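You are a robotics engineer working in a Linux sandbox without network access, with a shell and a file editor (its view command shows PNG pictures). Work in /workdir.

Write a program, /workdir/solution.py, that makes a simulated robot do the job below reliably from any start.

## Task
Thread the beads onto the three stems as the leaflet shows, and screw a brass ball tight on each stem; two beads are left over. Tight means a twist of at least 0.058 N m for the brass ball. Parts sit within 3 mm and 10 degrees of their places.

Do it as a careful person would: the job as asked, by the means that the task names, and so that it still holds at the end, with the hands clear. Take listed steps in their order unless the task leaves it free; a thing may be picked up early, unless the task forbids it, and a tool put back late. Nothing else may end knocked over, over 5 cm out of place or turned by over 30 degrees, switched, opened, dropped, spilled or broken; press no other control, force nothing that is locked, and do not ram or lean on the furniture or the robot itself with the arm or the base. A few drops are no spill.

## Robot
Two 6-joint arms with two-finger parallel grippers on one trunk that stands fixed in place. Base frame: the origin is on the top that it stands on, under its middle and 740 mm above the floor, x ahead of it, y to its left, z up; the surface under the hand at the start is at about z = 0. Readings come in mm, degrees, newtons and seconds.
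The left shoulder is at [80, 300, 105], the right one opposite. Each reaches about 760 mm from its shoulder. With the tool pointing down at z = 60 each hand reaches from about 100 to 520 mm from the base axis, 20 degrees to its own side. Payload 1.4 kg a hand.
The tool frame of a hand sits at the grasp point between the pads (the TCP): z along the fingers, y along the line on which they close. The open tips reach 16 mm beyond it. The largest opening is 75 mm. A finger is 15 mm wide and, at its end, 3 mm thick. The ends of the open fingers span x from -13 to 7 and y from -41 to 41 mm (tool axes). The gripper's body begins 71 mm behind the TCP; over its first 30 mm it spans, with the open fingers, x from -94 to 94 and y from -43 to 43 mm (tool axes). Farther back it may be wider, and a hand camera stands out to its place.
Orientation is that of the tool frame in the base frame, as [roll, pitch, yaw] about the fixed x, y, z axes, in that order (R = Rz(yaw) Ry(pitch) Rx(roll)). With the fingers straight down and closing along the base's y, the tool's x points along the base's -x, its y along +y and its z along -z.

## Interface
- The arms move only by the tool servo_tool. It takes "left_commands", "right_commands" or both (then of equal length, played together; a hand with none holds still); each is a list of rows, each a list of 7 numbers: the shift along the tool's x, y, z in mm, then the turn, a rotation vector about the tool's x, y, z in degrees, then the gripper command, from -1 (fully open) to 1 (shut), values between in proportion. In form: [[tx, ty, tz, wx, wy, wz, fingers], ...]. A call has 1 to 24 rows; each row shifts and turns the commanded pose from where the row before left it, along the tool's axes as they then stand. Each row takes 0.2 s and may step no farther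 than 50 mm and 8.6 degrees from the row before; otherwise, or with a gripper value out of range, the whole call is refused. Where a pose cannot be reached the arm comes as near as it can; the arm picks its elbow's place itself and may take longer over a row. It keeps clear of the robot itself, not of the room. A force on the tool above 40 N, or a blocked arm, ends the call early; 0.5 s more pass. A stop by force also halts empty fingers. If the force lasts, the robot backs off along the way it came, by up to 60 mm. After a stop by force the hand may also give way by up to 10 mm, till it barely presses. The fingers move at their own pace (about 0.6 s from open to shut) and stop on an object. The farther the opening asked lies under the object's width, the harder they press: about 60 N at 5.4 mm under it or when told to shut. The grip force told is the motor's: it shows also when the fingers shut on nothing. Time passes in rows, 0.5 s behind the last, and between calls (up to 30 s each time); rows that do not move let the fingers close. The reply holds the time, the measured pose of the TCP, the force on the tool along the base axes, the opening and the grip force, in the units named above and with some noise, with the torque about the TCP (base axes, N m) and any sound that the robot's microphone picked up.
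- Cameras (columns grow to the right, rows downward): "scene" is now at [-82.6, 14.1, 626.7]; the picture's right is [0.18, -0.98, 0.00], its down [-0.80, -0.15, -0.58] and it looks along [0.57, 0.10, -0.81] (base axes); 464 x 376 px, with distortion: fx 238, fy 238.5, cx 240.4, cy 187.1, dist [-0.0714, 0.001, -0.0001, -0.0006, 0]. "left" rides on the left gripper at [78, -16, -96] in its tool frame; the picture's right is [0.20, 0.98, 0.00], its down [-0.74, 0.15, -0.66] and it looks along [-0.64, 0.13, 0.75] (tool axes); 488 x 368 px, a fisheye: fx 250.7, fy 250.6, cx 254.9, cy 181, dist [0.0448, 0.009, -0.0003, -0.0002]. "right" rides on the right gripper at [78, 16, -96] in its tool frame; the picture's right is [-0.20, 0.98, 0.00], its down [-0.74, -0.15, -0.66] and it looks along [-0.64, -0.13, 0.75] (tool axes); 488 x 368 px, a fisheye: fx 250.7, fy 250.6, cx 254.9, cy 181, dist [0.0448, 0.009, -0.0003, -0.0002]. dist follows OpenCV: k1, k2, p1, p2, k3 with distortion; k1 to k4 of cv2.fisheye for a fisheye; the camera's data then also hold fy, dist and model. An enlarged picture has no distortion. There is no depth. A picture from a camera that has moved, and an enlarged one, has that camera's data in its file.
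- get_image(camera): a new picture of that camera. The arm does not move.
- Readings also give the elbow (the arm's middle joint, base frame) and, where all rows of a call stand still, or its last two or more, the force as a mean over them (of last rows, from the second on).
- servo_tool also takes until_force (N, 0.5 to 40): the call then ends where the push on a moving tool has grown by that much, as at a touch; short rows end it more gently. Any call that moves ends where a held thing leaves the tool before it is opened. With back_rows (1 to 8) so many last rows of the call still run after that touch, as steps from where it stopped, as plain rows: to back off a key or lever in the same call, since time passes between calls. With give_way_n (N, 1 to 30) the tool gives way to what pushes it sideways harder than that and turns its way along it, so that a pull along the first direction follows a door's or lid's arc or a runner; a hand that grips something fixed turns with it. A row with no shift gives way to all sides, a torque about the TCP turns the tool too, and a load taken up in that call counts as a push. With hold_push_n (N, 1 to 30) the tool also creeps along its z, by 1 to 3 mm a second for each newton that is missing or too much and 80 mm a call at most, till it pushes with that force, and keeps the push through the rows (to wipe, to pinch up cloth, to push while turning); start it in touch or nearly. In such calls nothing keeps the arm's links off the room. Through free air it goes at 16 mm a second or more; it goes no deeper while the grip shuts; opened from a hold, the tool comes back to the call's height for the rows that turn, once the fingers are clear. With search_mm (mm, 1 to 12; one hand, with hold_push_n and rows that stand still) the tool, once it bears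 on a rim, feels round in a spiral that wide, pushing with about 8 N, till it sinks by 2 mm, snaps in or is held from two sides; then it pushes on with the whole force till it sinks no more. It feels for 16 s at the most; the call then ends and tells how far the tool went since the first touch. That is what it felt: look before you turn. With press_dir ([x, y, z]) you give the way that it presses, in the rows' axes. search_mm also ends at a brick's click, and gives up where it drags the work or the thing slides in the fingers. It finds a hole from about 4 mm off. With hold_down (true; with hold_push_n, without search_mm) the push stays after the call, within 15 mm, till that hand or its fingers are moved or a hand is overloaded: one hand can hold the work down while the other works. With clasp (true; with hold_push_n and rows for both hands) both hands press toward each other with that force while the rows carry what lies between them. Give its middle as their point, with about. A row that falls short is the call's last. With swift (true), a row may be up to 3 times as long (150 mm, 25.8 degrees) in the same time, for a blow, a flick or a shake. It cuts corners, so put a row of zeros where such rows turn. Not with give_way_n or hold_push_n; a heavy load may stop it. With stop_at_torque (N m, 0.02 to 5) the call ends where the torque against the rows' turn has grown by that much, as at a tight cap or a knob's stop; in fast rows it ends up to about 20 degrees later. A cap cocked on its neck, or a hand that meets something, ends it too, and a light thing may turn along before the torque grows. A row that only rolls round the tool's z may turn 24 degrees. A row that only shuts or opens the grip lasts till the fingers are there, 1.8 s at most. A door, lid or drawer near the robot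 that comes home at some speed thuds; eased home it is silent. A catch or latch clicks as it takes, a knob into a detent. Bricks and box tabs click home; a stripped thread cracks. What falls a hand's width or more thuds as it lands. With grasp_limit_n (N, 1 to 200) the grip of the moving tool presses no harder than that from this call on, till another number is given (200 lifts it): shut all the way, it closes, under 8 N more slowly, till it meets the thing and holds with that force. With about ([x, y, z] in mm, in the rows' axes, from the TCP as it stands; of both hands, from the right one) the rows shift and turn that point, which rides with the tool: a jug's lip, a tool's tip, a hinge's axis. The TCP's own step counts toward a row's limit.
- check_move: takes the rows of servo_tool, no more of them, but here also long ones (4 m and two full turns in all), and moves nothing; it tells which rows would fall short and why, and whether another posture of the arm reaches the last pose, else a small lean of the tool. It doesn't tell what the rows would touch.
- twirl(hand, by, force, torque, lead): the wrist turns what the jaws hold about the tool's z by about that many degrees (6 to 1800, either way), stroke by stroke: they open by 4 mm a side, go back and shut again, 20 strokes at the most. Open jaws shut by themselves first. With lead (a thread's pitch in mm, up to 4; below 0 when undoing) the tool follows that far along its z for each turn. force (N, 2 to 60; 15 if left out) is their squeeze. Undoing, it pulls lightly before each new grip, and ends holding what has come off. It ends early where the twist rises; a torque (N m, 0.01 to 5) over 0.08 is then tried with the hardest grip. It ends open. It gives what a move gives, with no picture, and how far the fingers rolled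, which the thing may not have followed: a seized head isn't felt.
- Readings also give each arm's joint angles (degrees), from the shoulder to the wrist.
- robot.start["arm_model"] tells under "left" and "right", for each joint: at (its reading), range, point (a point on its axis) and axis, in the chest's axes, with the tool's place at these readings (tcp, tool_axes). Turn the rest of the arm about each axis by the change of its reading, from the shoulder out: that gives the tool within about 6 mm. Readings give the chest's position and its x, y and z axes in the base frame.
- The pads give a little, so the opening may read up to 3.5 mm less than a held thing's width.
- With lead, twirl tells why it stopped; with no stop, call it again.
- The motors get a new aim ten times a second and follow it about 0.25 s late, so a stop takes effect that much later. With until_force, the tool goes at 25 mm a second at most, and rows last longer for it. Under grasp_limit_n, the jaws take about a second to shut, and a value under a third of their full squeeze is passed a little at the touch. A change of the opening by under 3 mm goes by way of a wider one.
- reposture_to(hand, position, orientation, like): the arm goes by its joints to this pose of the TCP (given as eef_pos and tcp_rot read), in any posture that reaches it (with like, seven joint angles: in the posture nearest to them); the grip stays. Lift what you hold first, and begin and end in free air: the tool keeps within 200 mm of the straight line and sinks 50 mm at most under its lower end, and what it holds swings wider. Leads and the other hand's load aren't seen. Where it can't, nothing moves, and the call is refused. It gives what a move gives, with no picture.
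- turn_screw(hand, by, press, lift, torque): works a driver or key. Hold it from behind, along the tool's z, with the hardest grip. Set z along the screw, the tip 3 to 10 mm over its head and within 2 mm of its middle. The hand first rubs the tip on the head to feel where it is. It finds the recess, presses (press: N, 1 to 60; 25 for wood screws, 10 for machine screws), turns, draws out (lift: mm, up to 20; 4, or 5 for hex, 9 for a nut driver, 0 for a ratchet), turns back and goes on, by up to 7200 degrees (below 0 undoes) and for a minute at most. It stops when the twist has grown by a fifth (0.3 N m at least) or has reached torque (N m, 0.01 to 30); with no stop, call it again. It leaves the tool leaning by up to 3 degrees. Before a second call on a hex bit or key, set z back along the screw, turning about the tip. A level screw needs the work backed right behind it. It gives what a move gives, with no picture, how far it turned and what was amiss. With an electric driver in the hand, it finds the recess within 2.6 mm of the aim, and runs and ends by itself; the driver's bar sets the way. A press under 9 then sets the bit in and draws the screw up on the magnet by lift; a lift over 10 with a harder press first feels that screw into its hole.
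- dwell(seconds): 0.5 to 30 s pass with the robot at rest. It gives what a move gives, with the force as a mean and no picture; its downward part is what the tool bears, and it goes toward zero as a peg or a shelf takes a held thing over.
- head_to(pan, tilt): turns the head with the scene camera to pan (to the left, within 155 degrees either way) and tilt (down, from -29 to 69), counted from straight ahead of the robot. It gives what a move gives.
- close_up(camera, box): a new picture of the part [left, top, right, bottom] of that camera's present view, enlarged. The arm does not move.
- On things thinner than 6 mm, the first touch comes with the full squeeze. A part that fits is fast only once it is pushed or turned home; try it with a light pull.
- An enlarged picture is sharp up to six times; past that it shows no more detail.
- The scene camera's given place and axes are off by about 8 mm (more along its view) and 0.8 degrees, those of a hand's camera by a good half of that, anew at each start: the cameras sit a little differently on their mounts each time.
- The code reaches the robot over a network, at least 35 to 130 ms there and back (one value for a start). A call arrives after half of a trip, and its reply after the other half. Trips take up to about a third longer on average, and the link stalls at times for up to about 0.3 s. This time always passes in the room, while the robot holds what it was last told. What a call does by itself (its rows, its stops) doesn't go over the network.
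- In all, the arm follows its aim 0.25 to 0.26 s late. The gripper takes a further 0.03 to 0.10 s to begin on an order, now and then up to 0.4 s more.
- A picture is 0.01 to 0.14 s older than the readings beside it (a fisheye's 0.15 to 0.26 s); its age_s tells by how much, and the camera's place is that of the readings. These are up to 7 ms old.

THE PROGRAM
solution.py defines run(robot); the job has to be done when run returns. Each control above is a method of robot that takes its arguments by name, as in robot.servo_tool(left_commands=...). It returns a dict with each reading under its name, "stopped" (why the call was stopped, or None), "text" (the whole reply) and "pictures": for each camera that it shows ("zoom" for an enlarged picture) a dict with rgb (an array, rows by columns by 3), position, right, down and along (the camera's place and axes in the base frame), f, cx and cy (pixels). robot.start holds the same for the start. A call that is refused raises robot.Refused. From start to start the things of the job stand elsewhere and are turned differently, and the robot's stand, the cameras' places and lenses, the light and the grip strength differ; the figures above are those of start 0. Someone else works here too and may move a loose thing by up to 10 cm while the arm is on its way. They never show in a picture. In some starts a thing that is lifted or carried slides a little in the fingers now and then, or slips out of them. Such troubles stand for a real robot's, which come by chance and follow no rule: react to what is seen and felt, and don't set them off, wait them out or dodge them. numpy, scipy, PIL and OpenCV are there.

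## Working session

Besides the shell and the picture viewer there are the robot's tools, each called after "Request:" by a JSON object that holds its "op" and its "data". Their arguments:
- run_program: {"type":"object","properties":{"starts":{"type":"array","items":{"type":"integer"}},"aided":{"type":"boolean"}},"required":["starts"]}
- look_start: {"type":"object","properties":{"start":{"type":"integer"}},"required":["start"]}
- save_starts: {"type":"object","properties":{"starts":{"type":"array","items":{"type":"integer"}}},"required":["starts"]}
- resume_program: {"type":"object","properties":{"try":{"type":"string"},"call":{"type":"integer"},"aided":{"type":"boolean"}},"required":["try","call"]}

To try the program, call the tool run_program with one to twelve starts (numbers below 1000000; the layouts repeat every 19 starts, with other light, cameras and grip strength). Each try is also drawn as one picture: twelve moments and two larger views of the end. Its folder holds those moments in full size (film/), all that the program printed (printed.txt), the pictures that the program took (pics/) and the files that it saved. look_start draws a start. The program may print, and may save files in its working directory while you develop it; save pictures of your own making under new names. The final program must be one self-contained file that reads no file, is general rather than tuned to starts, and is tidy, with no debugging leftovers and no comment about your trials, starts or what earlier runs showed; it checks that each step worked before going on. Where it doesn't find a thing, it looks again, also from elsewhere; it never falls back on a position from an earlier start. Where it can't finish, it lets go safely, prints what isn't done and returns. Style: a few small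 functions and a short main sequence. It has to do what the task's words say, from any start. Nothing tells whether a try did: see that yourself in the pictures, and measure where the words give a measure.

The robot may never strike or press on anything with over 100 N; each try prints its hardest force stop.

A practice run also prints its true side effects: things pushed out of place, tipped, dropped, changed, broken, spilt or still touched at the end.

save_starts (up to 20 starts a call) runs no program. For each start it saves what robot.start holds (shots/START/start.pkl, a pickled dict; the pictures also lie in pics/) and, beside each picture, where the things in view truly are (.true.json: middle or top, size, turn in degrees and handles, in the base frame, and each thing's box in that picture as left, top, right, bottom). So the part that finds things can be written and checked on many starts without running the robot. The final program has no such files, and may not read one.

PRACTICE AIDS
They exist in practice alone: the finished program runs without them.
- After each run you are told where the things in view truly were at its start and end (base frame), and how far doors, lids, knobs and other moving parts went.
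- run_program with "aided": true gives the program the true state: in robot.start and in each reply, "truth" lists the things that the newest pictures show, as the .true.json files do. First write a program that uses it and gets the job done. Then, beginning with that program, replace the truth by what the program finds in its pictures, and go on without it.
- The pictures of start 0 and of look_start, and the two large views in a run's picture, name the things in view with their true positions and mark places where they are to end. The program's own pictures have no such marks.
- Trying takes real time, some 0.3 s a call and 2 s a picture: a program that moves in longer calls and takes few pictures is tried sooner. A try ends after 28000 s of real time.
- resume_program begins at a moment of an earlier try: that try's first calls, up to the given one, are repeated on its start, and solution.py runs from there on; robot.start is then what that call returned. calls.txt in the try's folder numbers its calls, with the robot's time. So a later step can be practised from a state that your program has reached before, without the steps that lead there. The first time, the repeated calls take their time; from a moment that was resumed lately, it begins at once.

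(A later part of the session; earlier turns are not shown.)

```bash
cd /workdir && cat src/f_*.py src/g_*.py
```

```text
# ---------------------------------------------------------------- the table as a whole

BASE_HALF, BOARD_HALF, BOARD_MIDDLE = np.array([37.5, 90]), np.array([130, 290]), 35 * X  # in the base's frame
PEGS = np.vstack([grid((-60, -7, 46), (-245, -190, -135, 135, 190, 245), [0]), grid([99], (-135, 135), [0])])
LEAFLET_LEAN = 28
ON_TABLE = (10, 10, 6, 20, 20, 20)  # mm and degrees by which a loose thing may differ from a guess at its pose
FAINT, CLEAR = 2, 20  # scores that a thing must reach in the scene camera's and in a hand camera's picture
PLAN_SCALE, PLAN_HEIGHT, PLAN_CORNER, PLAN_SIZE = 2, 18, np.array([590, 540]), (2160, 1080)


def plan_view(pictures, camera):
    """Enlarged pictures from one camera pose, joined as if that camera looked straight down; also what they miss."""
    cy, cx = PLAN_SCALE * (PLAN_CORNER - camera[:2, 3])
    plan = {"position": camera[:3, 3], "right": -Y, "down": -X, "along": -UP, "cx": cx, "cy": cy,
            "f": PLAN_SCALE * (camera[2, 3] - PLAN_HEIGHT), "rgb": np.zeros((*PLAN_SIZE[::-1], 3), np.uint8)}
    ways = ray(plan, np.moveaxis(np.indices(PLAN_SIZE[::-1])[::-1], 0, -1)) @ (inv(camera) @ camera_pose(plan))[:3, :3].T
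    missed = np.ones(PLAN_SIZE[::-1], np.uint8)
    for picture in pictures:
        pixels = project(picture, 1000 * ways)
        inside = ((pixels > 0) & (pixels < np.array(picture["rgb"].shape[1::-1]) - 1)).all(-1) & (missed > 0)
        plan["rgb"][inside], missed[inside] = sample(picture["rgb"], pixels)[inside], 0
    return plan, missed


def dark_block(plan):
    """The middle of the darkest patch of the base's size in the plan."""
    light = cv2.blur(log_colours(plan).mean(-1), (PLAN_SCALE * 180, PLAN_SCALE * 85))
    return min(grid(range(200, 440, 3), range(-250, 250, 3), [0]), key=lambda at: light[tuple(np.int32(PLAN_SCALE * (PLAN_CORNER - at[:2])))])


def fit_base(picture, camera, guess, threaded, doubt):
    """The base's pose, and the camera's corrected so that the base stands level on the table; None if it isn't there.

    threaded holds the points of the parts on the stems; doubt is 1 if the camera's pose is as given and 0 if it is corrected.
    """
    def base(state):
        return guess @ frame(state[:3], turn(state[3:]))

    def place(state, masks):
        poses = [inv(camera) @ base(state)] * 4
        return (poses, [cover(picture, [apply(poses[0], points) for points in threaded])] * 4) if masks else poses
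    solids, sigmas = [(SLAB, darker)] + [(rod, differs) for rod in RODS], np.array([10, 10, 7 * doubt, 0.8 * doubt, 0.8 * doubt, 8]) + 0.01
    state, _, found = track(picture, solids, place, np.zeros(6), np.diag(sigmas ** 2), (50, 20, 8, 3, 2))
    show(picture, "scene base", found, state)  #DEV
    level = base(state * [1, 1, 0, 0, 0, 1])
    return (level, level @ inv(base(state)) @ camera) if found[0] > 0.6 else None


def leaflet_foot(plan, base):
    """The frame at the middle of the leaflet's lower edge, x pointing behind it."""
    places = on_plane(plan, camera_pose(plan), np.moveaxis(np.indices(PLAN_SIZE[::-1])[::-1], 0, -1), 0)
    local, colours = apply(inv(base), places), log_colours(plan)
    neutral = (colours[..., 2] - colours[..., 0] > -0.25) & (local[..., 0] > 180) & (np.abs(local[..., 1]) < 330) & plan["rgb"].any(-1)
    neutral = cv2.morphologyEx(np.uint8(neutral), cv2.MORPH_OPEN, np.ones((3, 40 * PLAN_SCALE)))
    columns = np.flatnonzero(neutral.any(0))
    if len(columns) < 200 * PLAN_SCALE:
        return base @ frame(200 * X)
    edge = places[len(neutral) - 1 - neutral[::-1, columns].argmax(0), columns]
    dx, dy, x, y = cv2.fitLine(np.float32(edge[:, :2]), cv2.DIST_L1, 0, 0.01, 0.01).ravel()
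    edge = edge[np.abs((edge - [x, y, 0]) @ [dy, -dx, 0]) < 4]
    return frame(edge.mean(0) * [1, 1, 0], turn(np.degrees(np.arctan(-dx / dy)) * UP))


def cropped(picture, mask, middle, half):
    left, top = np.maximum(np.int32(middle) - half, 0)
    part = np.s_[top:top + 2 * half, left:left + 2 * half]
    return {**picture, "rgb": picture["rgb"][part], "cx": picture["cx"] - left, "cy": picture["cy"] - top}, mask[part]


def prism(pose, half=(0, 0), radius=0, top=0):
    return inv(pose), np.array(half), radius, top


OWN_BODY = [prism(frame(), radius=55, top=700)] + [prism(frame([60, y, 0]), *size) for y in (-300, 300) for size in (((0, 0), 22, 150), ((36, 100), 3, 8))]


class Table:
    """What stands where: the base and its stacks, the board, the leaflet and the loose things."""

    def __init__(self):
        self.base = self.board = frame(300 * X)  # only to keep clear of, until they have been seen
        self.leaflet, self.eye = frame(500 * X), None
        self.stacks = [[], [], []]
        self.sightings = []  # for each loose thing, what it may be, likeliest first

    def surface(self, place):
        """The height of what a thing at this place stands on."""
        if (np.abs(apply(inv(self.base), place)[:2]) < BASE_HALF).all():
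            return BASE_TOP
        return BOARD_TOP * (np.abs(apply(inv(self.board), place)[:2] - BOARD_MIDDLE[:2]) < BOARD_HALF).all()

    def levels(self, eye, place, margin):
        """The levels on which a thing may rest that is in line with a place as seen from eye."""
        for level in LEVELS:
            around = [self.surface(point) for point in in_line(eye, place, level + 12) + lathe([(margin, 0)], 8)]
            if max(around) >= level:
                yield level
            if min(around) >= level:
                return

    def parts_left(self):
        left = KIT.copy()
        for thing in sum(self.stacks, []):
            left.remove(thing.kind)
        return left

    def guesses(self, colour, eye, places, margin):
        """For each part that may show this colour, the poses in which it may rest in line with one of these places."""
        kinds = [kind for kind in self.parts_left() if may_look(kind, colour)] or [(colour, "round")]
        rests = [(place, level) for place in places for level in self.levels(eye, place, margin)]
        return {kind: np.stack([resting_poses(kind[1], eye, *rest) for rest in rests], 1).reshape(-1, 4, 4) for kind in kinds}

    def tip(self, stem):
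        return apply(self.base, STEM_TIPS[stem])

    def stack_top(self, stem):
        return BASE_TOP + sum(TOP[thing.shape] - BOTTOM[thing.shape] for thing in self.stacks[stem])

    def next_place(self, stem, shape):
        """Where the next part for a stem belongs, in the base's frame."""
        return np.array([*STEM_TIPS[stem, :2], self.stack_top(stem) - BOTTOM[shape]])

    def threaded(self, base=None):
        """The points of each part on the stems, a little enlarged."""
        base = self.base if base is None else base
        return [apply(base @ thing.pose, 1.1 * POINTS[thing.shape]) for stack in self.stacks for thing in stack]

    def clearance(self, points, but=None):
        """How far points lie from the nearest obstacle, up to 25 mm; but is a loose thing or a stem's number to leave out."""
        prisms = [*OWN_BODY, prism(self.board @ frame(BOARD_MIDDLE), BOARD_HALF, 0.5, BOARD_TOP), prism(self.base, BASE_HALF, 3, BASE_TOP),
                  prism(self.leaflet @ frame(rotation=turn(LEAFLET_LEAN * Y)) @ frame(100 * X), (100, 225), 4, 320)]
        prisms += [prism(self.board @ frame(place), radius=4, top=BOARD_TOP + 9) for place in PEGS]
        prisms += [prism(self.base @ frame(STEM_TIPS[stem] * [1, 1, 0]), radius=15, top=max(STEM_TIPS[stem, 2], self.stack_top(stem)) + 2)
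                   for stem in range(3) if stem != but]
        prisms += [prism(frame(s[0].centre), radius=15, top=s[0].extent(UP) + 2) for s in self.sightings if but not in s]
        room = np.minimum(points[..., 2], 25)
        x, y, z = np.moveaxis(points, -1, 0).copy()
        for inverse, half, radius, top in prisms:
            near = np.abs(inverse[1, 0] * x + inverse[1, 1] * y + inverse[1, 3]) < half[1] + radius + 25
            near &= inverse[2, 0] * x + inverse[2, 1] * y + inverse[2, 2] * z + inverse[2, 3] < top + 25
            local = apply(inverse, points[near])
            beside = np.abs(local[:, :2]) - half
            beside = norm(np.maximum(beside, 0), axis=1) + np.minimum(beside.max(1), 0) - radius
            room[near] = np.minimum(room[near], np.maximum(beside, local[:, 2] - top))
        return room

    def note_things(self, plan, hidden):
        """Replace what is known of the loose things by what a plan shows, wherever it shows the table."""
        camera = camera_pose(plan)
        leaflet = apply(self.leaflet, grid((0, 300), (-240, 240), [0]))
        plate = apply(self.base, grid([-38], (-30, 30), (16, 32)))
        hidden = hidden | cover(plan, [apply(inv(camera), points) for points in (leaflet, plate, *self.threaded())])
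        unclear = cv2.dilate(hidden, np.ones((12 * PLAN_SCALE,) * 2))
        self.sightings = [s for s in self.sightings if sample(unclear, project(plan, apply(inv(camera), [[s[0].centre]]))).any()]
        for colour, mask in colour_masks(plan, PLAN_SCALE).items():
            for middle in patches(mask & (hidden == 0), PLAN_SCALE):
                guesses = self.guesses(colour, camera[:3, 3], [on_plane(plan, camera, middle, PLAN_HEIGHT)], 3)
                picture, mask = cropped(plan, hidden, middle, 35 * PLAN_SCALE)
                self.add(recognise(picture, camera, mask, guesses, ON_TABLE, faith=4, enough=-np.inf))

    def loose(self, kind):
        """The loose things of a kind, by the likeliest match of all sightings to the parts that are left."""
        left = self.parts_left()
        options = [[next((t for t in s if t.kind == k), None) for s in self.sightings] for k in left]
        scores = np.array([[thing.score if thing else 0 for thing in row] for row in options])
        return [options[i][j] for i, j in zip(*linear_sum_assignment(-scores)) if left[i] == kind and scores[i, j] > FAINT]

    def forget(self, thing):
        self.sightings = [s for s in self.sightings if thing not in s]

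    def add(self, things):
        """Note a sighting; of two at one place the clearer one stays."""
        for thing in things:
            thing.settle([self.surface(point) for point in thing.centre + lathe([(18, 0)], 8)])
        rivals = [s for s in self.sightings if norm((s[0].centre - things[0].centre)[:2]) < 13]
        if things[0].score > max([FAINT] + [s[0].score for s in rivals]):
            self.sightings = [s for s in self.sightings if s not in rivals] + [things]


# ---------------------------------------------------------------- planning

PAD_MIDDLE = np.array([0, 0, 9.0])  # in the tool's frame
PAD_POINTS = grid(np.arange(-7.5, 9, 1.5), [0], np.arange(9, 18, 1.3))
PAD_MARGINS = (PAD_POINTS @ [[-1, 0, 0.73], [0, 0, 0], [0, -1, -0.73]] + [7, 16, 14.7]).min(1)  # to the pad's nearest edge
LEANS, YAWS = np.arange(-40, 41, 5), np.arange(-180, 180, 10)
SQUEEZE, GAP = 15, 8  # N of grip; mm between a stem's tip and the part that waits above it
STROKE = 120  # degrees by which the hand turns a ball between two grips
SIGHT = unit(np.array([-0.29, 0, 1]))  # the middle of what a hand's camera sees beside the fingers, in the tool's frame
Way = namedtuple("Way", "cost arm tool width")


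def hand_points(width):
    """Points on the hand in the tool's frame, and the room that each should keep."""
    fingers = [(x, side * (width / 2 + y), z) for z in (16, 11, 5, -2, -10, -20, -32, -45, -58) for side in (-1, 1)
               for x in np.linspace(7, z - 20.2, int((27 - z) / 14) + 2) for y in (0, np.interp(z, (-70, -10, 16), (30, 8.5, 3.5)))]
    points = np.vstack([fingers, grid(np.linspace(-94, 94, 11), np.linspace(-43, 43, 5), (-71, -101)), grid((-20, 20), (-64, 64), (-71, -85)),
                        lathe([(32, z) for z in range(-110, -240, -25)], 8) - 44 * X])
    return points, np.interp(points[:, 2], (-70, -30, 16), (11, 6, 1.2))


def room_for(table, tools, width, but=None):
    """By how many mm the hand clears the obstacles at these tool poses, beyond the room that it should keep."""
    points, room = hand_points(width)
    return (table.clearance(apply(tools, points), but) - room).min(-1)


def reach_cost(arm, *poses):
    """A cost that grows as any of these tool poses brings a joint near its limit."""
    q, margin = arm.joints_for(poses[0])
    for pose in poses[1:]:
        margin = np.minimum(margin, arm.joints_for(pose, q)[1])
    return np.where(margin > 3, 12 / np.maximum(margin, 3) + (arm.reach(poses[0]) / 350) ** 3, np.inf)


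def way_cost(arm, tools):
    """A cost that grows with the way from where the tool is now."""
    steps = inv(arm.tool()) @ tools
    return norm(steps[..., :3, 3], axis=-1) / 400 + norm(rotvec(steps[..., :3, :3]), axis=-1) / 200


def approach(tools):
    """Tool poses from which the hand looks at a thing and comes down on it."""
    return frame(tools[..., :3, 3] - 15 * tools[..., :3, 2] + 35 * UP, tools[..., :3, :3])


def poised(arm, tools):
    """Whether the hand is about where it comes down from to these tool poses."""
    steps = inv(arm.tool()) @ approach(tools)
    return (norm(steps[..., :3, 3], axis=-1) < 28) & (norm(rotvec(steps[..., :3, :3]), axis=-1) < 25)


def grasp_turns(thing):
    """Tool orientations whose fingers close across a thing's hole or on a bead's two ends."""
    axes = thing.pose[:3, :3]
    lead = axes[:, 0] if abs(axes[2, 2]) > 0.99 else axes[:, 2]
    turns = leaning(*grid(YAWS + np.degrees(np.arctan2(lead[1], lead[0])), LEANS).T)
    along = np.abs(turns[:, :, 1] @ axes)
    firm = (along[:, 2] < (0.55 if thing.shape in ("round", "ball") else 0.15)) | (along[:, 2] > 0.99) & (thing.shape != "ball")
    return turns[firm & ((along.max(1) > 0.99) | (thing.shape != "cube"))]


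def grasp_for(arm, table, thing, rotation):
    """The best place of the pads and opening of the fingers for taking a thing in this orientation."""
    usable = PAD_MARGINS > (-1.6 if thing.shape == "cube" else 2.3)
    tools, span = frame(thing.centre - PAD_POINTS[usable] @ rotation.T, rotation), thing.span(rotation[:, 1])
    costs = 0.15 * (7 - PAD_MARGINS[usable]) ** 2
    for width, penalty in ((span + 14, 0), (span + 6, 4)):
        room = np.minimum(room_for(table, tools, width, thing), room_for(table, tools, span, thing))
        best = np.argmin(costs + 1e3 * (room < 0))
        if min(room[best], room_for(table, approach(tools[best]), width, thing)) >= 0:
            return Way(costs[best] + penalty, arm, tools[best], width)


def upright(held):
    """The tool's pose about the thing that it holds, when that stands on end."""
    grip = held.pose @ frame(rotation=turn(180 * X * (held.shape != "ball" and held.pose[2, 2] > 0)))
    yaw = yaw_of(inv(grip))
    return frame(rotation=turn(((yaw + 45) % 90 - 45 - yaw if held.shape == "cube" else -yaw) * UP)) @ inv(grip)


def lean_of(tool):
    return np.degrees(np.arctan2(-tool[2, 0], -tool[2, 2]))


def yaw_of(tool):
    return np.degrees(np.arctan2(-tool[0, 1], tool[1, 1]))


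def over_stem(arm, table, held, stem):
    """Tool poses, one for each yaw, that stand a held part on a stem's tip, and a cost for each."""
    shape = held.shape
    tools = frame(table.tip(stem) - BOTTOM[shape] * UP, table.base[:3, :3] @ turn(YAWS[:, None] * UP)) @ upright(held)
    lowest = shifted(tools, -THREADED[shape] * UP)
    room = room_for(table, lowest, WIDTHS[shape] + 12, stem)
    fits = (room > 1) & (2 < lean_of(tools[0]) < 42) & (abs(held.pose[1, 2]) < 0.7)
    costs = reach_cost(arm, lowest, shifted(tools, 40 * UP)) + np.where(fits, 3 / (1 + np.abs(room)), np.inf)
    endwise = np.abs(tools[:, :3, 1] @ table.base[:3, 0])  # the camera sees the base best from its long side
    return tools, costs + 3 * endwise ** 4 + 3 * (shape == "cube") * (YAWS % 90 != 0)


def around_ball(table, stem, yaws):
    """Tool poses that have the ball on a stem between the pads."""
    turns = leaning(yaws, 25)
    return frame(table.tip(stem) + 10 * UP - turns @ PAD_MIDDLE, turns)


def best_stroke(arms, table, stem):
    """The arm that turns the ball on a stem best, and the yaw at which its strokes end."""
    tools = around_ball(table, stem, YAWS)
    room = room_for(table, tools, WIDTHS["ball"] + 12, stem)
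    costs = np.array([reach_cost(arm, tools) + np.where(room > 2, 3 / (1 + np.abs(room)), np.inf) + way_cost(arm, tools).min() for arm in arms])
    costs = np.lib.stride_tricks.sliding_window_view(costs, STROKE // 10 + 1, axis=1).max(-1)
    side, first = np.unravel_index(costs.argmin(), costs.shape)
    return arms[side], YAWS[first]


def viewpoints(arms, table, place, distance, slant):
    """Arms and tool poses from which a hand's camera sees a place at about this distance and slant, each from a new side."""
    turns, options = leaning(*grid(YAWS[::2], LEANS[::2]).T), []
    sights = place - np.arange(30, 130, 10)[:, None] * (turns @ SIGHT)[:, None]
    turns = turns[table.clearance(sights + 25 * UP).min(1) > 3]
    for arm, farther in itertools.product(arms, (0, 70)):
        tools = frame(place - turns @ (arm.mount()[:3, 3] + (distance + farther) * SIGHT), turns)
        costs = reach_cost(arm, tools) + way_cost(arm, tools) + np.abs(angle(turns @ SIGHT, -UP) - slant) / 10 + farther / 70
        free = (room_for(table, tools, 75) > 12) & (costs < np.inf)
        options += zip(costs[free], itertools.repeat(arm), tools[free])
    while options:
        _, arm, tool = min(options, key=lambda option: option[0])
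        options = [option for option in options if angle(option[2][:3, :3] @ SIGHT, tool[:3, :3] @ SIGHT) > 25]
        yield arm, tool


def free_spot(arm, table):
    """A level place with nothing around it where the arm can lean its hand either way."""
    spots = np.array([(x, y, table.surface([x, y, 0])) for x in range(130, 440, 15) for y in range(-390, 391, 15)], float)
    rings = spots[:, None] + lathe([(radius, 3) for radius in (0, 8, 16, 24, 32)], 16)
    free = (table.clearance(rings) > 2.4).all(1) & (table.clearance(rings - 6 * UP) < 0).all(1)
    crowding = -table.clearance(spots[:, None] + lathe([(60, 25), (90, 40), (120, 40)], 16)).mean(1)
    costs = np.abs(norm((spots - arm.points[0])[:, :2], axis=1) - 240) + 0.1 * norm(spots - table.base[:3, 3], axis=1) + 20 * crowding
    return spots[np.argmin(costs + 1e4 * ~free)]


def on_spot(arm, table, held, spot, manner):
    """Tool poses that set a held part down "on end", "lying" or "anyhow", and a cost for each; lying, its foot should point at the arm."""
    shape, width = held.shape, held.span(Y) + 10
    if manner == "on end":
        tipping = np.degrees(np.arctan(FACES.get(shape, 7) / -BOTTOM[shape]))
        poses = frame(rotation=turn(np.outer([0, -0.35, 0.35, -0.55, 0.55, -0.72, 0.72], tipping * Y))) @ upright(held)
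    else:
        poses = frame(rotation=leaning(0, LEANS)) @ frame(-held.centre)
    points, room = hand_points(width)
    heights = 1 - apply(poses @ held.pose, POINTS[shape])[..., 2].min(1)
    falls = np.maximum((room - apply(poses, points)[..., 2]).max(1) + 0.1 - heights, 0)
    tools = frame(spot + (heights + falls)[:, None] * UP, turn(YAWS[:, None] * UP)[:, None]) @ poses
    cosines = (tools @ held.pose)[..., :3, 2] @ np.c_[UP, unit((spot - arm.points[0]) * [1, 1, 0])]
    tilts, aside = np.moveaxis(np.degrees(np.arccos(np.clip(cosines if shape == "ball" else np.abs(cosines), -1, 1))), -1, 0)
    costs = falls + np.where(tilts < 45, tilts / 6, 5 + np.abs(tilts - 85) / 5 + aside ** 2 / 200)
    costs += np.maximum(angle(poses[:, :3, 2], -UP) - 30, 0) / 3 + reach_cost(arm, tools, approach(tools))
    fits = (room_for(table, tools, width) > 0) & (falls < (20 if manner == "anyhow" else 1.5)) & ((tilts > 78) | (manner != "lying"))
    return tools.reshape(-1, 4, 4), np.where(fits, costs, np.inf).ravel()


def ways(arms, table, thing, placings, leans):
    """The ways to take a thing for which placings(arm, held) offers a pose, roughly the best first."""
    def held(tool):
        return Thing(thing.kind, inv(tool) @ thing.pose)
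    turns = grasp_turns(thing)
    tools = frame(thing.centre - turns @ PAD_MIDDLE, turns)
    lean, askew = np.array([lean_of(upright(held(tool))) for tool in tools]), np.abs(turns[:, :, 1] @ thing.pose[:3, 2])
    costs = np.where((lean >= leans[0]) & (lean <= leans[1]), np.minimum(((lean - 20) / 10) ** 2, 4 + np.abs(lean) / 30) + 6 * askew, np.inf)
    options = [(cost, arm, rotation) for arm in arms for cost, rotation in
               zip(costs + reach_cost(arm, tools, approach(tools)) + way_cost(arm, tools) + 4 * ~poised(arm, tools), turns) if cost < np.inf]
    known, found = {}, []
    for cost, arm, rotation in sorted(options, key=lambda option: option[0]):
        key = arm, *np.round(thing.pose[:3, 2] @ rotation * 15)
        way = known.get(key, 0) < np.inf and grasp_for(arm, table, thing, rotation)
        if way and key not in known:
            known[key] = placings(arm, held(way.tool))[1].min()
        if way and known[key] < np.inf:
            found.append(way._replace(cost=way.cost + cost + known[key]))
        if len(found) == 25:
            yield from sorted(found, key=lambda way: way.cost)
            found = []
    yield from sorted(found, key=lambda way: way.cost)


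def plans(arms, table, thing, stem):
    """Ways to take a thing: those that lead to its stem first, then those that only lay it better."""
    yield from ways(arms, table, thing, lambda arm, held: over_stem(arm, table, held, stem), (7, 36))
    spots = {arm: free_spot(arm, table) for arm in arms}
    for manner, most in (("on end", 90), ("lying", 180)):
        yield from ways(arms, table, thing, lambda arm, held: on_spot(arm, table, held, spots[arm], manner), (-most, most))


def route(arm, table, goal):
    """Joint waypoints to goal, over the lowest raised poses that keep the hand and what it holds clear, also of the shoulder."""
    points = np.vstack([hand_points(arm.width)[0], PAD_MIDDLE + lathe(arc(16, 16, n=5), 8)])

    def raised(q, height):
        tool = arm.tool(q)
        tool = shifted(tool, max(height - tool[2, 3], 0) * UP + max(190 - arm.reach(tool), 0) * arm.outward(tool))
        return np.clip(arm.joints_for(tool, q)[0], *(arm.limits + [3, -3]).T)

    def room(a, b):
        return table.clearance(apply(arm.tool(np.linspace(a, b, 40)), points)).min()
    options = []
    for height in (0, 80, 120, 160, 190, 220, 260, 300):
        first, second = raised(arm.q, height), raised(goal, height)
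        options.append((min(room(first, second), 14) + min(room(arm.q, first), 0) + min(room(second, goal), 0), [first, second, goal]))
        if options[-1][0] >= 14:
            break
    return max(options, key=lambda option: round(option[0]))[1]
```

```bash
cd /workdir && cat src/h_*.py src/i_*.py
```

```text
# ---------------------------------------------------------------- moves

SHOULDER = np.eye(6)[1]


class Setback(Exception):
    """A step that didn't work."""


def move(arm, waypoints, pace=40, rest=6):
    stopped = arm.follow(waypoints, pace, rest)
    if not stopped and norm((arm.forward(arm.q) - arm.forward(waypoints[-1]))[:3, 3]) > (12 if rest else 35):
        stopped = "the arm fell short of its aim"
        arm.aim_here()
    if stopped:
        raise Setback(stopped)


def travel(arm, table, tool):
    """Go to a tool pose, around the obstacles."""
    goal, margin = arm.joints_for(tool)
    if margin < 0:
        raise Setback("a pose is out of reach")
    arm.aim_here()
    way = route(arm, table, goal)
    for before, q, after in zip([arm.q, *way], way, way[1:]):
        if min(norm(q - before), norm(after - q)) > 1:
            move(arm, [q], rest=0)
    move(arm, [goal])


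def straight(arm, tool, pace=12):
    """Go to a tool pose along a straight line."""
    start = arm.tool()
    shares = np.linspace(0, 1, int(norm((tool - start)[:3, 3]) / pace) + 2)[1:, None]
    poses = frame(start[:3, 3] + shares * (tool - start)[:3, 3], turn(shares * rotvec(tool[:3, :3] @ start[:3, :3].T)) @ start[:3, :3])
    q, margins = arm.joints_for(poses, arm.q)
    if margins.min() < -20:
        raise Setback("a pose is out of reach")
    move(arm, np.clip(q, *arm.limits.T), pace + 1)


def nudge(arm, point, goal, tolerance):
    """Bring a point of the tool to goal, mostly by the wrist, which moves most finely; returns whether it got there."""
    ease = np.array([0.02, 0.01, 0.03, 1, 1, 0])
    for _ in range(5):
        miss = (goal - apply(arm.tool(), point)) / tolerance
        print("   nudge", miss * tolerance)  #DEV
        if norm(miss) < 1:
            return True
        slopes = jacobian(lambda q: apply(arm.tool(q), point) / tolerance, arm.q)
        stopped = arm.creep(ease * (slopes.T @ np.linalg.solve(slopes * ease @ slopes.T + 0.02 * np.eye(3), miss)))
        if stopped:
            raise Setback(stopped)
    return norm((goal - apply(arm.tool(), point)) / tolerance) < 2


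def lower(arm, point, height):
    """Lower a point of the tool by the shoulder alone, which keeps it in line, until it is there or something bears it."""
    def step():
        return (height - apply(arm.tool(), point)[2]) / arm.slopes(arm.q)[2, 1] * SHOULDER
    stopped = arm.follow([arm.q + step()], pace=4, rest=3)
    for _ in range(2):
        print("   lowered", apply(arm.tool(), point)[2] - height, (arm.aim - arm.q - arm.lead(arm.q, 1))[1])  #DEV
        if not stopped and step()[1] > 0.2 and (arm.aim - arm.q - arm.lead(arm.q, 1))[1] < 0.8:
            stopped = arm.creep(step())
    if stopped:
        raise Setback(stopped)


def swivel(arm, table, stem, yaw, **options):
    """Swing the hand about the ball on a stem to this yaw; returns whether the twist rose on the way."""
    yaws = np.linspace(yaw_of(arm.tool()), yaw, int(abs(yaw - yaw_of(arm.tool())) / 6.8) + 2)[1:]
    stopped = arm.follow(arm.joints_for(around_ball(table, stem, yaws), arm.q)[0], **options)
    if stopped and "torque" not in stopped:
        raise Setback(stopped)
    return bool(stopped)


def park(arm, table):
    """Stand aside, out of the other arm's way and of the scene camera's view."""
    side = np.sign(arm.points[0, 1])
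    tool = frame([195, 534 * side, 220], leaning(60 * side, 20))
    if norm((arm.tool() - tool)[:3, 3]) > 30:
        travel(arm, table, tool)


def make_way(arms, arm, table):
    park(arms[arm is arms[0]], table)


def can_reach(arms, arm, table, tools, margin=7):
    """Whether the arm, once the other has made way, can go through these tool poses and margin mm nearer to itself."""
    if any(arm.shuns(tool) for tool in tools):
        return False
    make_way(arms, arm, table)
    tools = np.array(tools)
    first, *others = arm.joints_for(np.vstack([tools, shifted(tools, -margin * (arm.outward(tools) + 0.4 * UP))[::-1]]))[0]
    return arm.can_follow([*route(arm, table, first), *others])


@contextlib.contextmanager
def trying(arm, tool):
    """If what follows ends in a setback, the arm shuns this tool pose from then on."""
    try:
        yield
    except Setback:
        arm.shunned.append(tool)
        raise


def shut_on(arm, shape, width, squeeze=SQUEEZE):
    """Close the fingers gently and check that a thing of this width is between them."""
    before = arm.width
    arm.set_width(0, grasp_limit_n=squeeze)
    print("   shut", shape, arm.width, arm.reply[arm.side + "_grip_force"])  #DEV
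    if not -4.3 < arm.width - width < 2.2:
        arm.set_width(before)
        raise Setback(f"the fingers didn't close on the {shape}")


# ---------------------------------------------------------------- looks

ARM_ERROR = 11  # mm by which a hand may err far from the base, where the scene camera's places are truer


def survey(arms, table):
    """Find the base, the leaflet and the loose things with the scene camera."""
    robot = arms[0].robot
    for arm in arms:
        park(arm, table)
    lens = robot.get_image(camera="scene")["pictures"]["scene"]
    eye = camera_pose(lens) if table.eye is None else table.eye

    def zoom(middle, half):
        return close_up(robot, "scene", lens, apply(inv(eye), middle + grid((-1, 1), (-1, 1), (-1, 1)) * half))
    tiles = [zoom(middle, (125, 185, 0)) for middle in grid((190, 400), (330, 0, -330), [10])]
    middle = dark_block(plan_view(tiles, eye)[0])
    found = fit_base(zoom(middle + 60 * UP, (65, 125, 65)), eye, frame(middle, table.base[:3, :3]), table.threaded(frame()), table.eye is None)
    if not found:
        raise Setback("the base is not to be seen")
    plan, missed = plan_view(tiles, found[1])
    if table.eye is None:
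        table.board, table.leaflet = found[0], leaflet_foot(plan, found[0])
    table.base, table.eye = found
    table.note_things(plan, missed | cover(plan, [apply(inv(camera_pose(plan)), limb) for arm in arms for limb in arm.limbs()]))
    print("survey", table.base[:3, 3], rotvec(table.base[:3, :3]), len(table.sightings), [(s[0].kind, s[0].centre.round(), round(s[0].score), round(angle(s[0].pose[:3, 2], UP))) for s in table.sightings])  #DEV
    import os; os.makedirs("fits", exist_ok=True); SHOWN.append("plan"); cv2.imwrite(f"fits/{len(SHOWN):03d}_plan.jpg", plan["rgb"][..., ::-1])  #DEV


def visit(arms, table, place, distance, slant, count=1):
    """Bring a hand's camera to so many viewpoints of a place, one after the other; yields the arm."""
    reachable = ((arm, tool) for arm, tool in viewpoints(arms, table, place, distance, slant) if can_reach(arms, arm, table, [tool]))
    for arm, tool in itertools.islice(reachable, count):
        with trying(arm, tool):
            travel(arm, table, tool)
        yield arm


def look_around(arms, table):
    """Look for the loose things anew, by the scene camera and then all over the table by the hands'; yields after each look."""
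    yield survey(arms, table)
    for place in sorted(grid((160, 320, 480), range(-340, 341, 170), [10]), key=lambda place: norm(place - table.base[:3, 3])):
        for arm in visit(arms, table, place, 330, 20):
            yield table.note_things(*plan_view([hand_picture(arm, place + grid((-80, 80), (-85, 85), [0]), 12)], arm.camera()))


def calibrate(arm, table):
    """Learn how the arm's readings err, from its own fingertips and from the base seen from several sides."""
    side = np.sign(arm.points[0, 1])
    travel(arm, table, frame([300, 300 * side, 220], leaning(0, 40)))
    mounts = views = 0
    for width in (70, 50, 60, 40):
        if mounts < 2:
            arm.set_width(width)
            mounts += calibrate_mount(arm)
    for yaw, distance, height, lean in ((50, 120, 200, 25), (75, 170, 130, 35), (20, 100, 210, 20), (45, 20, 200, 25), (35, 140, 190, 30), (60, 90, 200, 25)):
        tool = frame(table.base[:3, 3] + turn(-side * yaw * UP) @ [-distance, 0, height], leaning(-side * yaw, lean))
        if views < 4 and arm.joints_for(tool)[1] > 3:
            travel(arm, table, tool)
            views += calibrate_on_base(arm, table.base, (20, 8, 3, 2) if views else (70, 25, 8, 3, 2), table.threaded())
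    print("calibrated", arm.side, mounts, views, arm.errors)  #DEV
    if not mounts or views < 3:
        raise Setback(f"the {arm.side} hand's camera doesn't make out its fingers and the base")


def sight_base(arm, table):
    """Check that the base is where it was, and correct the arm's errors by it."""
    hiding = table.threaded() + ([apply(arm.tool() @ arm.held.pose, 1.15 * POINTS[arm.held.shape])] if arm.held else [])
    if not any(calibrate_on_base(arm, table.base, reaches, hiding) for reaches in ((16, 8, 3, 2), (6, 3, 2), (30, 12, 6, 3, 2))):
        raise Setback("the base is not where it was")


def look_at(arm, table, thing):
    """Renew a thing's sighting from close by; returns it (empty if nothing is there) and how far off the arm sees it."""
    picture, camera = hand_picture(arm, [thing.centre], 35), arm.camera()
    scale, hidden = picture["f"] / apply(inv(camera), thing.centre)[2], finger_mask(arm, picture)
    seen = [(on_plane(picture, camera, middle, thing.centre[2]), colour) for colour, mask in colour_masks(picture, scale).items()
            for middle in patches(mask & (hidden == 0), scale)]

    def aside(place):
        return norm(np.cross(place - thing.centre, unit(thing.centre - camera[:3, 3])))
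    place, colour = min([s for s in seen if aside(s[0]) < 25], default=(thing.centre, thing.kind[0]),
                        key=lambda s: aside(s[0]) + 25 * (not may_look(thing.kind, s[1])))
    places = [place] + [thing.centre] * bool(aside(place) > 4)
    things = recognise(picture, camera, hidden, table.guesses(colour, camera[:3, 3], places, 18), ON_TABLE, faith=4, enough=62)
    sketch(picture, camera, things[0], "look", len(seen), things[0].centre - thing.centre, round(angle(things[0].pose[:3, 2], UP)), [(" ".join(t.kind), round(t.score)) for t in things])  #DEV
    CHECK(arm, things[0], "look", thing)  #DEV
    table.forget(thing)
    if things[0].score < CLEAR:
        return [], np.zeros(3)
    place = things[0].centre
    table.add(things)
    error = place - in_line(table.eye[:3, 3], thing.centre, things[0].centre[2])
    error[:2] *= norm(error[:2]) < ARM_ERROR  # beyond that, the thing has moved
    for each in things:
        each.pose = shifted(each.pose, -error * [1, 1, 0])
    return things, np.clip(error, -ARM_ERROR, ARM_ERROR)


def look_in_hand(arm):
    """Measure anew how the held part lies between the pads, if it is clearly seen; returns whether it is."""
    held = arm.held
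    picture, camera = hand_picture(arm, [apply(arm.tool(), held.centre)], 24), arm.mount()
    near = int(camera[1, 3] > 0)
    hidden = cv2.dilate(cover(picture, [apply(inv(camera), solids(arm.width)[near]) for solids in (fingertips, finger_roots)]), np.ones((7, 7)))
    rotation, play = held.pose[:3, :3], {"round": 15, "ball": 15, "disc": 6, "cube": 1}.get(held.shape, 3)
    if held.shape == "cube":
        rotation = rotation @ swing(np.round(rotation[1] * 0.75), rotation[1])
    turns = turn(np.outer(sorted(range(-176, 180, 4), key=abs), Y)) @ rotation
    others = RESTING["round"][np.abs(RESTING["round"][:, 1, 2]) < play / 15]
    centres = (held.centre + np.outer((0, -3.5, 3.5), unit(held.centre - camera[:3, 3]))) * [1, 0, 1] + 0.2 * Y
    guesses = np.vstack([frame(centres, turns[:, None]).reshape(-1, 4, 4), frame(centres[0], others[:0 if held.shape == "cube" else None])])
    thing = recognise(picture, camera, hidden, {held.kind: guesses}, (4, 0.3, 4, play, 15, play), faith=12, enough=55)[0]
    CHECK(arm, thing, "hand", held)  #DEV
    sketch(picture, camera, thing, "in hand", round(thing.score), thing.centre, "moved", thing.centre - held.centre, round(angle(thing.pose[:3, 2], held.pose[:3, 2]), 1))  #DEV
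    if thing.score > CLEAR:
        arm.held = thing
    return thing.score > CLEAR


def on_stem(arm, table, kind, place):
    """The part that the hand's camera sees near a place on a stem, or None; both are in the base's frame."""
    picture, camera = hand_picture(arm, [apply(table.base, place)], 24), inv(table.base) @ arm.camera()
    guesses = frame(place, RESTING[kind[1]][:15 if kind[1] == "cube" else 1])
    thing = recognise(picture, camera, finger_mask(arm, picture), {kind: guesses}, (1.5, 1.5, 3, 6, 6, 20), faith=4, enough=-np.inf)[0]
    sketch(picture, camera, thing, "on stem", round(thing.score), thing.centre - place)  #DEV
    return thing if thing.score > 1.8 * CLEAR else None
def sketch(picture, camera, thing, tag, *values):  #DEV
    pose = inv(camera) @ thing.pose; none = np.zeros(picture["rgb"].shape[:2], np.uint8)  #DEV
    pixels = np.vstack([outline(picture, points, pose, none, 6)[1] for points in features(thing.shape, pose)])  #DEV
    DEBUG[:] = [pixels, np.ones(len(pixels))]; show(picture, tag, *values)  #DEV
def CHECK(*a): pass  #DEV
```

```bash
cd /workdir && cat src/j_*.py; cat build.py dev/m1.py dev/state.py
```

```text
# ---------------------------------------------------------------- the job

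ATTEMPTS = 6
TIGHT = 0.08  # N m of twist at which a stroke ends


def choose(arms, table, things, stem, seen, error):
    """One of these things and the best way to take it, or None for the way; seen is the sighting that a hand has just renewed."""
    for thing in sorted(things, key=lambda thing: thing not in seen):
        for way in plans(arms, table, thing, stem):
            tool = shifted(way.tool, error * (thing in seen and poised(way.arm, way.tool)))
            if can_reach(arms, way.arm, table, [approach(tool), tool], 2 if thing in seen else 7):
                return thing, way
    return things[0], None


def go_to_part(arms, table, kind, stem):
    """Bring a hand above a loose part of this kind; returns the part, the way to take it and how far off the hand sees it."""
    seen, error, looker, looks = [], np.zeros(3), None, look_around(arms, table)
    for _ in range(8):
        if not table.loose(kind) and not any(table.loose(kind) for _ in looks):
            raise Setback(f"no {' '.join(kind)} is to be seen")
        thing, way = choose(arms, table, table.loose(kind), stem, seen, error)
        if way: print("  plan", thing.centre, round(angle(thing.pose[:3, 2], UP)), way.arm.side, round(way.cost, 1), np.round([yaw_of(way.tool), lean_of(way.tool)]), apply(inv(way.tool), thing.centre), way.width, error)  #DEV
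        if way and thing in seen and way.arm is looker and poised(looker, way.tool):
            return thing, way, error
        if way:
            looker = way.arm
            looker.set_width(thing.span(way.tool[:3, 1]) + 14)
            with trying(looker, way.tool):
                travel(looker, table, approach(way.tool))
        else:
            looker = thing not in seen and next(visit(arms, table, thing.centre, 180, 30), None)
        if not looker:
            raise Setback(f"there is no way to take the {' '.join(kind)}")
        seen, error = look_at(looker, table, thing)
    raise Setback(f"the {' '.join(kind)} doesn't come into clear view")


def come_down(arm, tool, point, tolerance):
    """Go down to a tool pose near the table, the last millimetres slowly."""
    straight(arm, shifted(tool, 5 * UP))
    nudge(arm, point, apply(tool, point) + 5 * UP, np.array([tolerance, tolerance, 4]))
    nudge(arm, point, apply(tool, point), np.array([tolerance, tolerance, 1]))


def grasp(table, thing, way, error):
    """Take a thing and lift it clear."""
    arm, tool = way.arm, shifted(way.tool, error)
    if abs(arm.width - way.width) > 2:
        arm.set_width(way.width)
    if norm((arm.tool() - approach(tool))[:3, 3]) > 6:
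        straight(arm, approach(tool), 20)
    come_down(arm, tool, apply(inv(way.tool), thing.centre), 1.6)
    held = Thing(thing.kind, inv(arm.tool()) @ shifted(thing.pose, error))
    shut_on(arm, held.shape, held.span(Y))
    arm.held = held
    table.forget(thing)
    straight(arm, approach(tool))


def let_go(arm, spare):
    arm.set_width(arm.held.span(Y) + spare)
    arm.held = None


def set_down(arms, arm, table):
    """Put the held part on a free spot, on end if that can be done."""
    held, spot = arm.held, free_spot(arm, table)
    for manner in ("on end", "lying", "anyhow"):
        tools, costs = on_spot(arm, table, held, spot, manner)
        for tool in tools[np.argsort(costs)[:np.isfinite(costs).sum()]]:
            if can_reach(arms, arm, table, [approach(tool), tool]):
                print("  set down", spot, round(angle((tool @ held.pose)[:3, 2], UP)), np.round([yaw_of(tool), lean_of(tool)]))  #DEV
                with trying(arm, tool):
                    travel(arm, table, approach(tool))
                    come_down(arm, tool, held.centre, 5)
                let_go(arm, 10)
                pose = frame(apply(tool, held.centre)) if manner == "on end" else tool @ held.pose
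                table.add([Thing(held.kind, pose, CLEAR)])
                return straight(arm, approach(tool))
    raise Setback(f"there is no way to set the {' '.join(held.kind)} down")


def fetch(arms, table, kind, stem):
    """Take a part so that it can go onto a stem, by way of the table if it lies badly; returns the arm that holds it."""
    for _ in range(4):
        thing, way, error = go_to_part(arms, table, kind, stem)
        with trying(way.arm, way.tool):
            grasp(table, thing, way, error)
        if look_in_hand(way.arm) and over_stem(way.arm, table, way.arm.held, stem)[1].min() < np.inf:
            return way.arm
        set_down(arms, way.arm, table)
    raise Setback(f"the {' '.join(kind)} won't stand on end")


def mouth(arm):
    """The lower end of the held part's hole, in the tool's frame."""
    return apply(arm.held.pose, BOTTOM[arm.held.shape] * np.sign((arm.tool() @ arm.held.pose)[2, 2]) * UP)


def line_up(arm, table, stem, offset):
    """Bring the held part's hole just above a stem's tip, so that the shoulder's arc leads onto it; returns whether it did."""
    tip = table.tip(stem)
    tools, costs = over_stem(arm, table, arm.held, stem)
    if costs.min() == np.inf:
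        raise Setback(f"the {' '.join(arm.held.kind)} lies askew in the fingers")
    tool = tools[np.argmin(costs + way_cost(arm, tools) / 2)]
    print("  hover", np.round([yaw_of(tool), lean_of(tool)]))  #DEV
    travel(arm, table, shifted(tool, (max(STEM_TIPS[:, 2]) + 20 - tip[2]) * UP))
    sight_base(arm, table)
    straight(arm, shifted(tool, GAP * UP))
    sight_base(arm, table)
    seen = look_in_hand(arm)
    point = mouth(arm) + offset * unit(arm.held.centre - arm.mount()[:3, 3])
    at, arc_way = apply(arm.tool(), point), jacobian(lambda q: apply(arm.tool(q), point), arm.q)[:, 1]
    goal = tip - 1.5 * UP + arc_way * (at[2] - tip[2] + 1.5) / arc_way[2]
    print("   tilt", round(angle((arm.tool() @ arm.held.pose)[:3, 2], UP), 1), "gap", round(at[2] - tip[2], 1))  #DEV
    level = abs((arm.tool() @ arm.held.pose)[2, 2]) > 0.995
    return seen and level and at[2] > tip[2] + 2 and norm(goal - at) < 9 and nudge(arm, point, goal, np.array([0.6, 0.6, 20]))


def thread(arm, table, stem):
    """Lower the held part over a stem; where it meets the tip, try nearer to the camera and farther from it."""
    tip, depth, offsets = table.tip(stem), THREADED[arm.held.shape], [0, -2, 2]
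    for _ in range(5):
        if offsets and line_up(arm, table, stem, offsets[0]):
            lower(arm, mouth(arm), tip[2] - depth)
            seen = look_in_hand(arm)
            miss = apply(arm.tool(), mouth(arm)) - tip
            print("   threaded", miss, round(angle((arm.tool() @ arm.held.pose)[:3, 2], UP), 1))  #DEV
            if seen and norm(miss[:2]) < 4 and miss[2] < -0.6 * depth and abs((arm.tool() @ arm.held.pose)[2, 2]) > 0.96:
                return
            straight(arm, shifted(arm.tool(), (2 * GAP - miss[2]) * UP), 6)
            offsets.pop(0)
    raise Setback(f"the {' '.join(arm.held.kind)} doesn't go onto its stem")


def note_on_stem(lookers, table, kind, stem):
    """Add a part to a stem's stack if one of these arms sees it there; returns whether one did."""
    place = table.next_place(stem, kind[1])
    for arm in lookers:
        thing = on_stem(arm, table, kind, place + 3.5 * UP * (kind == BALL))
        if thing:
            table.stacks[stem].append(Thing(kind, frame(place, thing.pose[:3, :3])))
            return True
    return False


def put_on_stem(arms, table, again, kind, stem):
    """Take a part, put it on its stem and see that it is there."""
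    def others():
        return visit(arms, table, apply(table.base, table.next_place(stem, kind[1])), 180, 45, 2)
    if again and note_on_stem(others(), table, kind, stem):
        return
    arm = fetch(arms, table, kind, stem)
    thread(arm, table, stem)
    let_go(arm, 12)
    straight(arm, shifted(arm.tool(), 35 * UP))
    if not note_on_stem(itertools.chain([arm], others()), table, kind, stem):
        raise Setback(f"the {' '.join(kind)} is not on its stem")


def turn_until_tight(arm, table, stem, end):
    """Turn the ball between the fingers clockwise, stroke by stroke, until two strokes in a row end early on the twist."""
    firm = 0
    for stroke in range(36):
        swivel(arm, table, stem, end + STROKE)
        print("   stroke", stroke, apply(arm.tool(), PAD_MIDDLE) - table.tip(stem), arm.aim - arm.q)  #DEV
        shut_on(arm, "ball", WIDTHS["ball"], SQUEEZE + 2 * max(stroke - 22, 0))
        try:
            rose = swivel(arm, table, stem, end, stop_at_torque=TIGHT)
        finally:
            print("   turned", round(end + STROKE - yaw_of(arm.tool())), apply(arm.tool(), PAD_MIDDLE) - table.tip(stem), arm.reply[arm.side + "_ft_torque"])  #DEV
            arm.set_width(WIDTHS["ball"] + 11)
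        firm = firm + 1 if rose and yaw_of(arm.tool()) > end + STROKE - 45 else 0
        if firm == 2:
            return
    raise Setback("the brass ball doesn't get tight")


def tighten(arms, table, again, kind, stem):
    """Screw the ball on a stem tight and see that it bears on the beads."""
    arm, end = best_stroke(arms, table, stem)
    tools = around_ball(table, stem, end + np.arange(0, STROKE + 1, 10))
    tool = tools[np.argmin(np.abs(tools[:, :3, 1] @ table.base[:3, 0]))]
    print("  strokes", arm.side, end, round(yaw_of(tool)))  #DEV
    make_way(arms, arm, table)
    arm.set_width(WIDTHS["ball"] + 11)
    travel(arm, table, shifted(tool, 50 * UP))
    sight_base(arm, table)
    straight(arm, shifted(tool, 22 * UP))
    sight_base(arm, table)
    straight(arm, tool)
    turn_until_tight(arm, table, stem, end)
    swivel(arm, table, stem, yaw_of(tool))
    straight(arm, shifted(tool, 30 * UP))
    sight_base(arm, table)
    place = table.stacks[stem][-1].centre
    ball = on_stem(arm, table, kind, place)
    if not ball or ball.centre[2] > place[2] + 2.5:
        raise Setback("the brass ball doesn't bear on the beads")


def get_ready(arms, table, again):
    """Find everything and learn the arms' errors."""
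    if table.eye is None:
        arms[0].robot.head_to(pan=(0, 10, -10)[again % 3], tilt=58)
    survey(arms, table)
    for arm in arms:
        calibrate(arm, table)
        park(arm, table)


def clear_hands(arms, table):
    """Lift the hands, see how things stand, and put down what is still held."""
    for arm in arms:
        if arm.held and arm.width < arm.held.span(Y) - 6:
            let_go(arm, 14)
        if arm.tool()[2, 3] < 180:
            with contextlib.suppress(Setback):
                straight(arm, shifted(arm.tool(), 30 * UP))
    if table.eye is not None:
        survey(arms, table)
    for arm in arms:
        if arm.held:
            set_down(arms, arm, table)


def persist(arms, table, step, *what):
    """Carry out a step, anew after each setback; returns whether it was done."""
    for again in range(ATTEMPTS):
        try:
            STEP(arms, table, step, what, again)  #DEV
            if again:
                clear_hands(arms, table)
            step(arms, table, again, *what)
            return True
        except (Setback, arms[0].robot.Refused) as why:
            print("Setback:", why)
    return False


def stand_clear(arms, table, again):
    """Put down what is still held and park both hands."""
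    if any(arm.held or arm.tool()[2, 3] < 150 for arm in arms):
        clear_hands(arms, table)
    for arm in arms:
        park(arm, table)


def run(robot):
    arms, table = [Arm(robot, side) for side in ("left", "right")], Table()
    steps = [(put_on_stem, kind, stem) for stem in range(3) for kind in STACKS[stem]]
    steps += [(step, BALL, stem) for stem in (2, 0, 1) for step in (put_on_stem, tighten)]  # the lowest first, for room
    steps = CUT(steps)  #DEV
    if persist(arms, table, get_ready):
        while steps and persist(arms, table, *steps[0]):
            steps.pop(0)
    persist(arms, table, stand_clear)
    for step, kind, stem in steps:
        print("Not done: the", *kind, "is not", "tight on" if step is tighten else "on", "the", ("left", "middle", "right")[stem], "stem")
def STEP(*a): pass  #DEV
def CUT(steps): return steps  #DEV
"""python3 build.py [dev/main.py]  -> solution.py (dev build with a dev main + recorder, or the final build)"""
import sys,glob,re
def source(dev=True):
    s=''.join(open(f).read() for f in sorted(glob.glob('/workdir/src/*.py')))
    if not dev: s=''.join(l for l in s.splitlines(True) if '#DEV' not in l)
    return s
if __name__=='__main__':
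    if sys.argv[1:]==['final']: s=source(False)
    else: s=source()+'\nnp.set_printoptions(precision=2,suppress=True,linewidth=200)\n'+''.join(open(f).read() for f in sys.argv[1:])+open('devlog.py').read()
    compile(s,'solution.py','exec');open('solution.py','w').write(s);print(len(s.splitlines()),'lines')
W['most']=14
import pickle,base64
W={'n':0}
def dump_state(arms,table,tag,**extra):
    d=dict(n=REC.n,arms=[{**{k:getattr(a,k) for k in ('errors','spread','aim','grip','q','width')},'held':a.held and (a.held.kind,a.held.pose)} for a in arms],
        table={k:getattr(table,k) for k in ('base','board','leaflet','eye')},stacks=[[(t.kind,t.pose) for t in s] for s in table.stacks],
        sightings=[[(t.kind,t.pose,t.score) for t in s] for s in table.sightings],base0=table.board,**extra)
    import os;os.makedirs('states',exist_ok=True);pickle.dump(d,open(f'states/{tag}.pkl','wb'))
def STEP(arms,table,step,what,again):
    W['table']=table;W['n']+=not again;tag=f"{W['n']-2}_{again}"
    print('STEP',tag,step.__name__,what,'t',max(a.reply['time'] for a in arms),'call',REC.n,_t.strftime('%H:%M:%S'));dump_state(arms,table,tag)
    W['fails']=W.get('fails',0)+bool(again)
    if W['fails']>W.get('most',99): raise RuntimeError('too many setbacks')
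def true_place(kind,near):
    B0=W['table'].board;b=B0[:3,3];B=np.array([min((315,265),key=lambda x:abs(x-b[0])),min((55,5,-45,-95,-145),key=lambda y:abs(y-b[1])),0.])
    T=[(apply(B0,np.array(t['centre'])-B+3.5*UP*(kind==BALL)),t) for t in REC.truth if t['name'].startswith(' '.join(kind))]
    T=[t for t in T if norm(t[0]-near)<25]
    return T[0] if T else (None,None)
def CHECK(arm,thing,what,prior):
    F=arm.tool() if what=='hand' else np.eye(4);at=apply(F,thing.centre);t,full=true_place(thing.kind,at);way=unit(at-arm.camera()[:3,3]);tb=W['table']
    pickle.dump(dict(what=what,n=REC.n,side=arm.side,kind=thing.kind,pose=thing.pose,score=thing.score,truth=t,full=full,q=arm.q,tool=arm.tool(),errors=arm.errors,width=arm.width,prior=(prior.kind,prior.pose),shown=len(SHOWN),stacks=[[(x.kind,x.pose) for x in s] for s in tb.stacks],base=tb.base,board=tb.board),open('looks.pkl','ab'))
    if t is None: return
    d=(t-at)@way;print('   TRUE',what,thing.kind,'depth',round(d,1),'across',t-at-d*way,'tilt',full['tilt'],round(angle((F@thing.pose)[:3,2],UP)))
```

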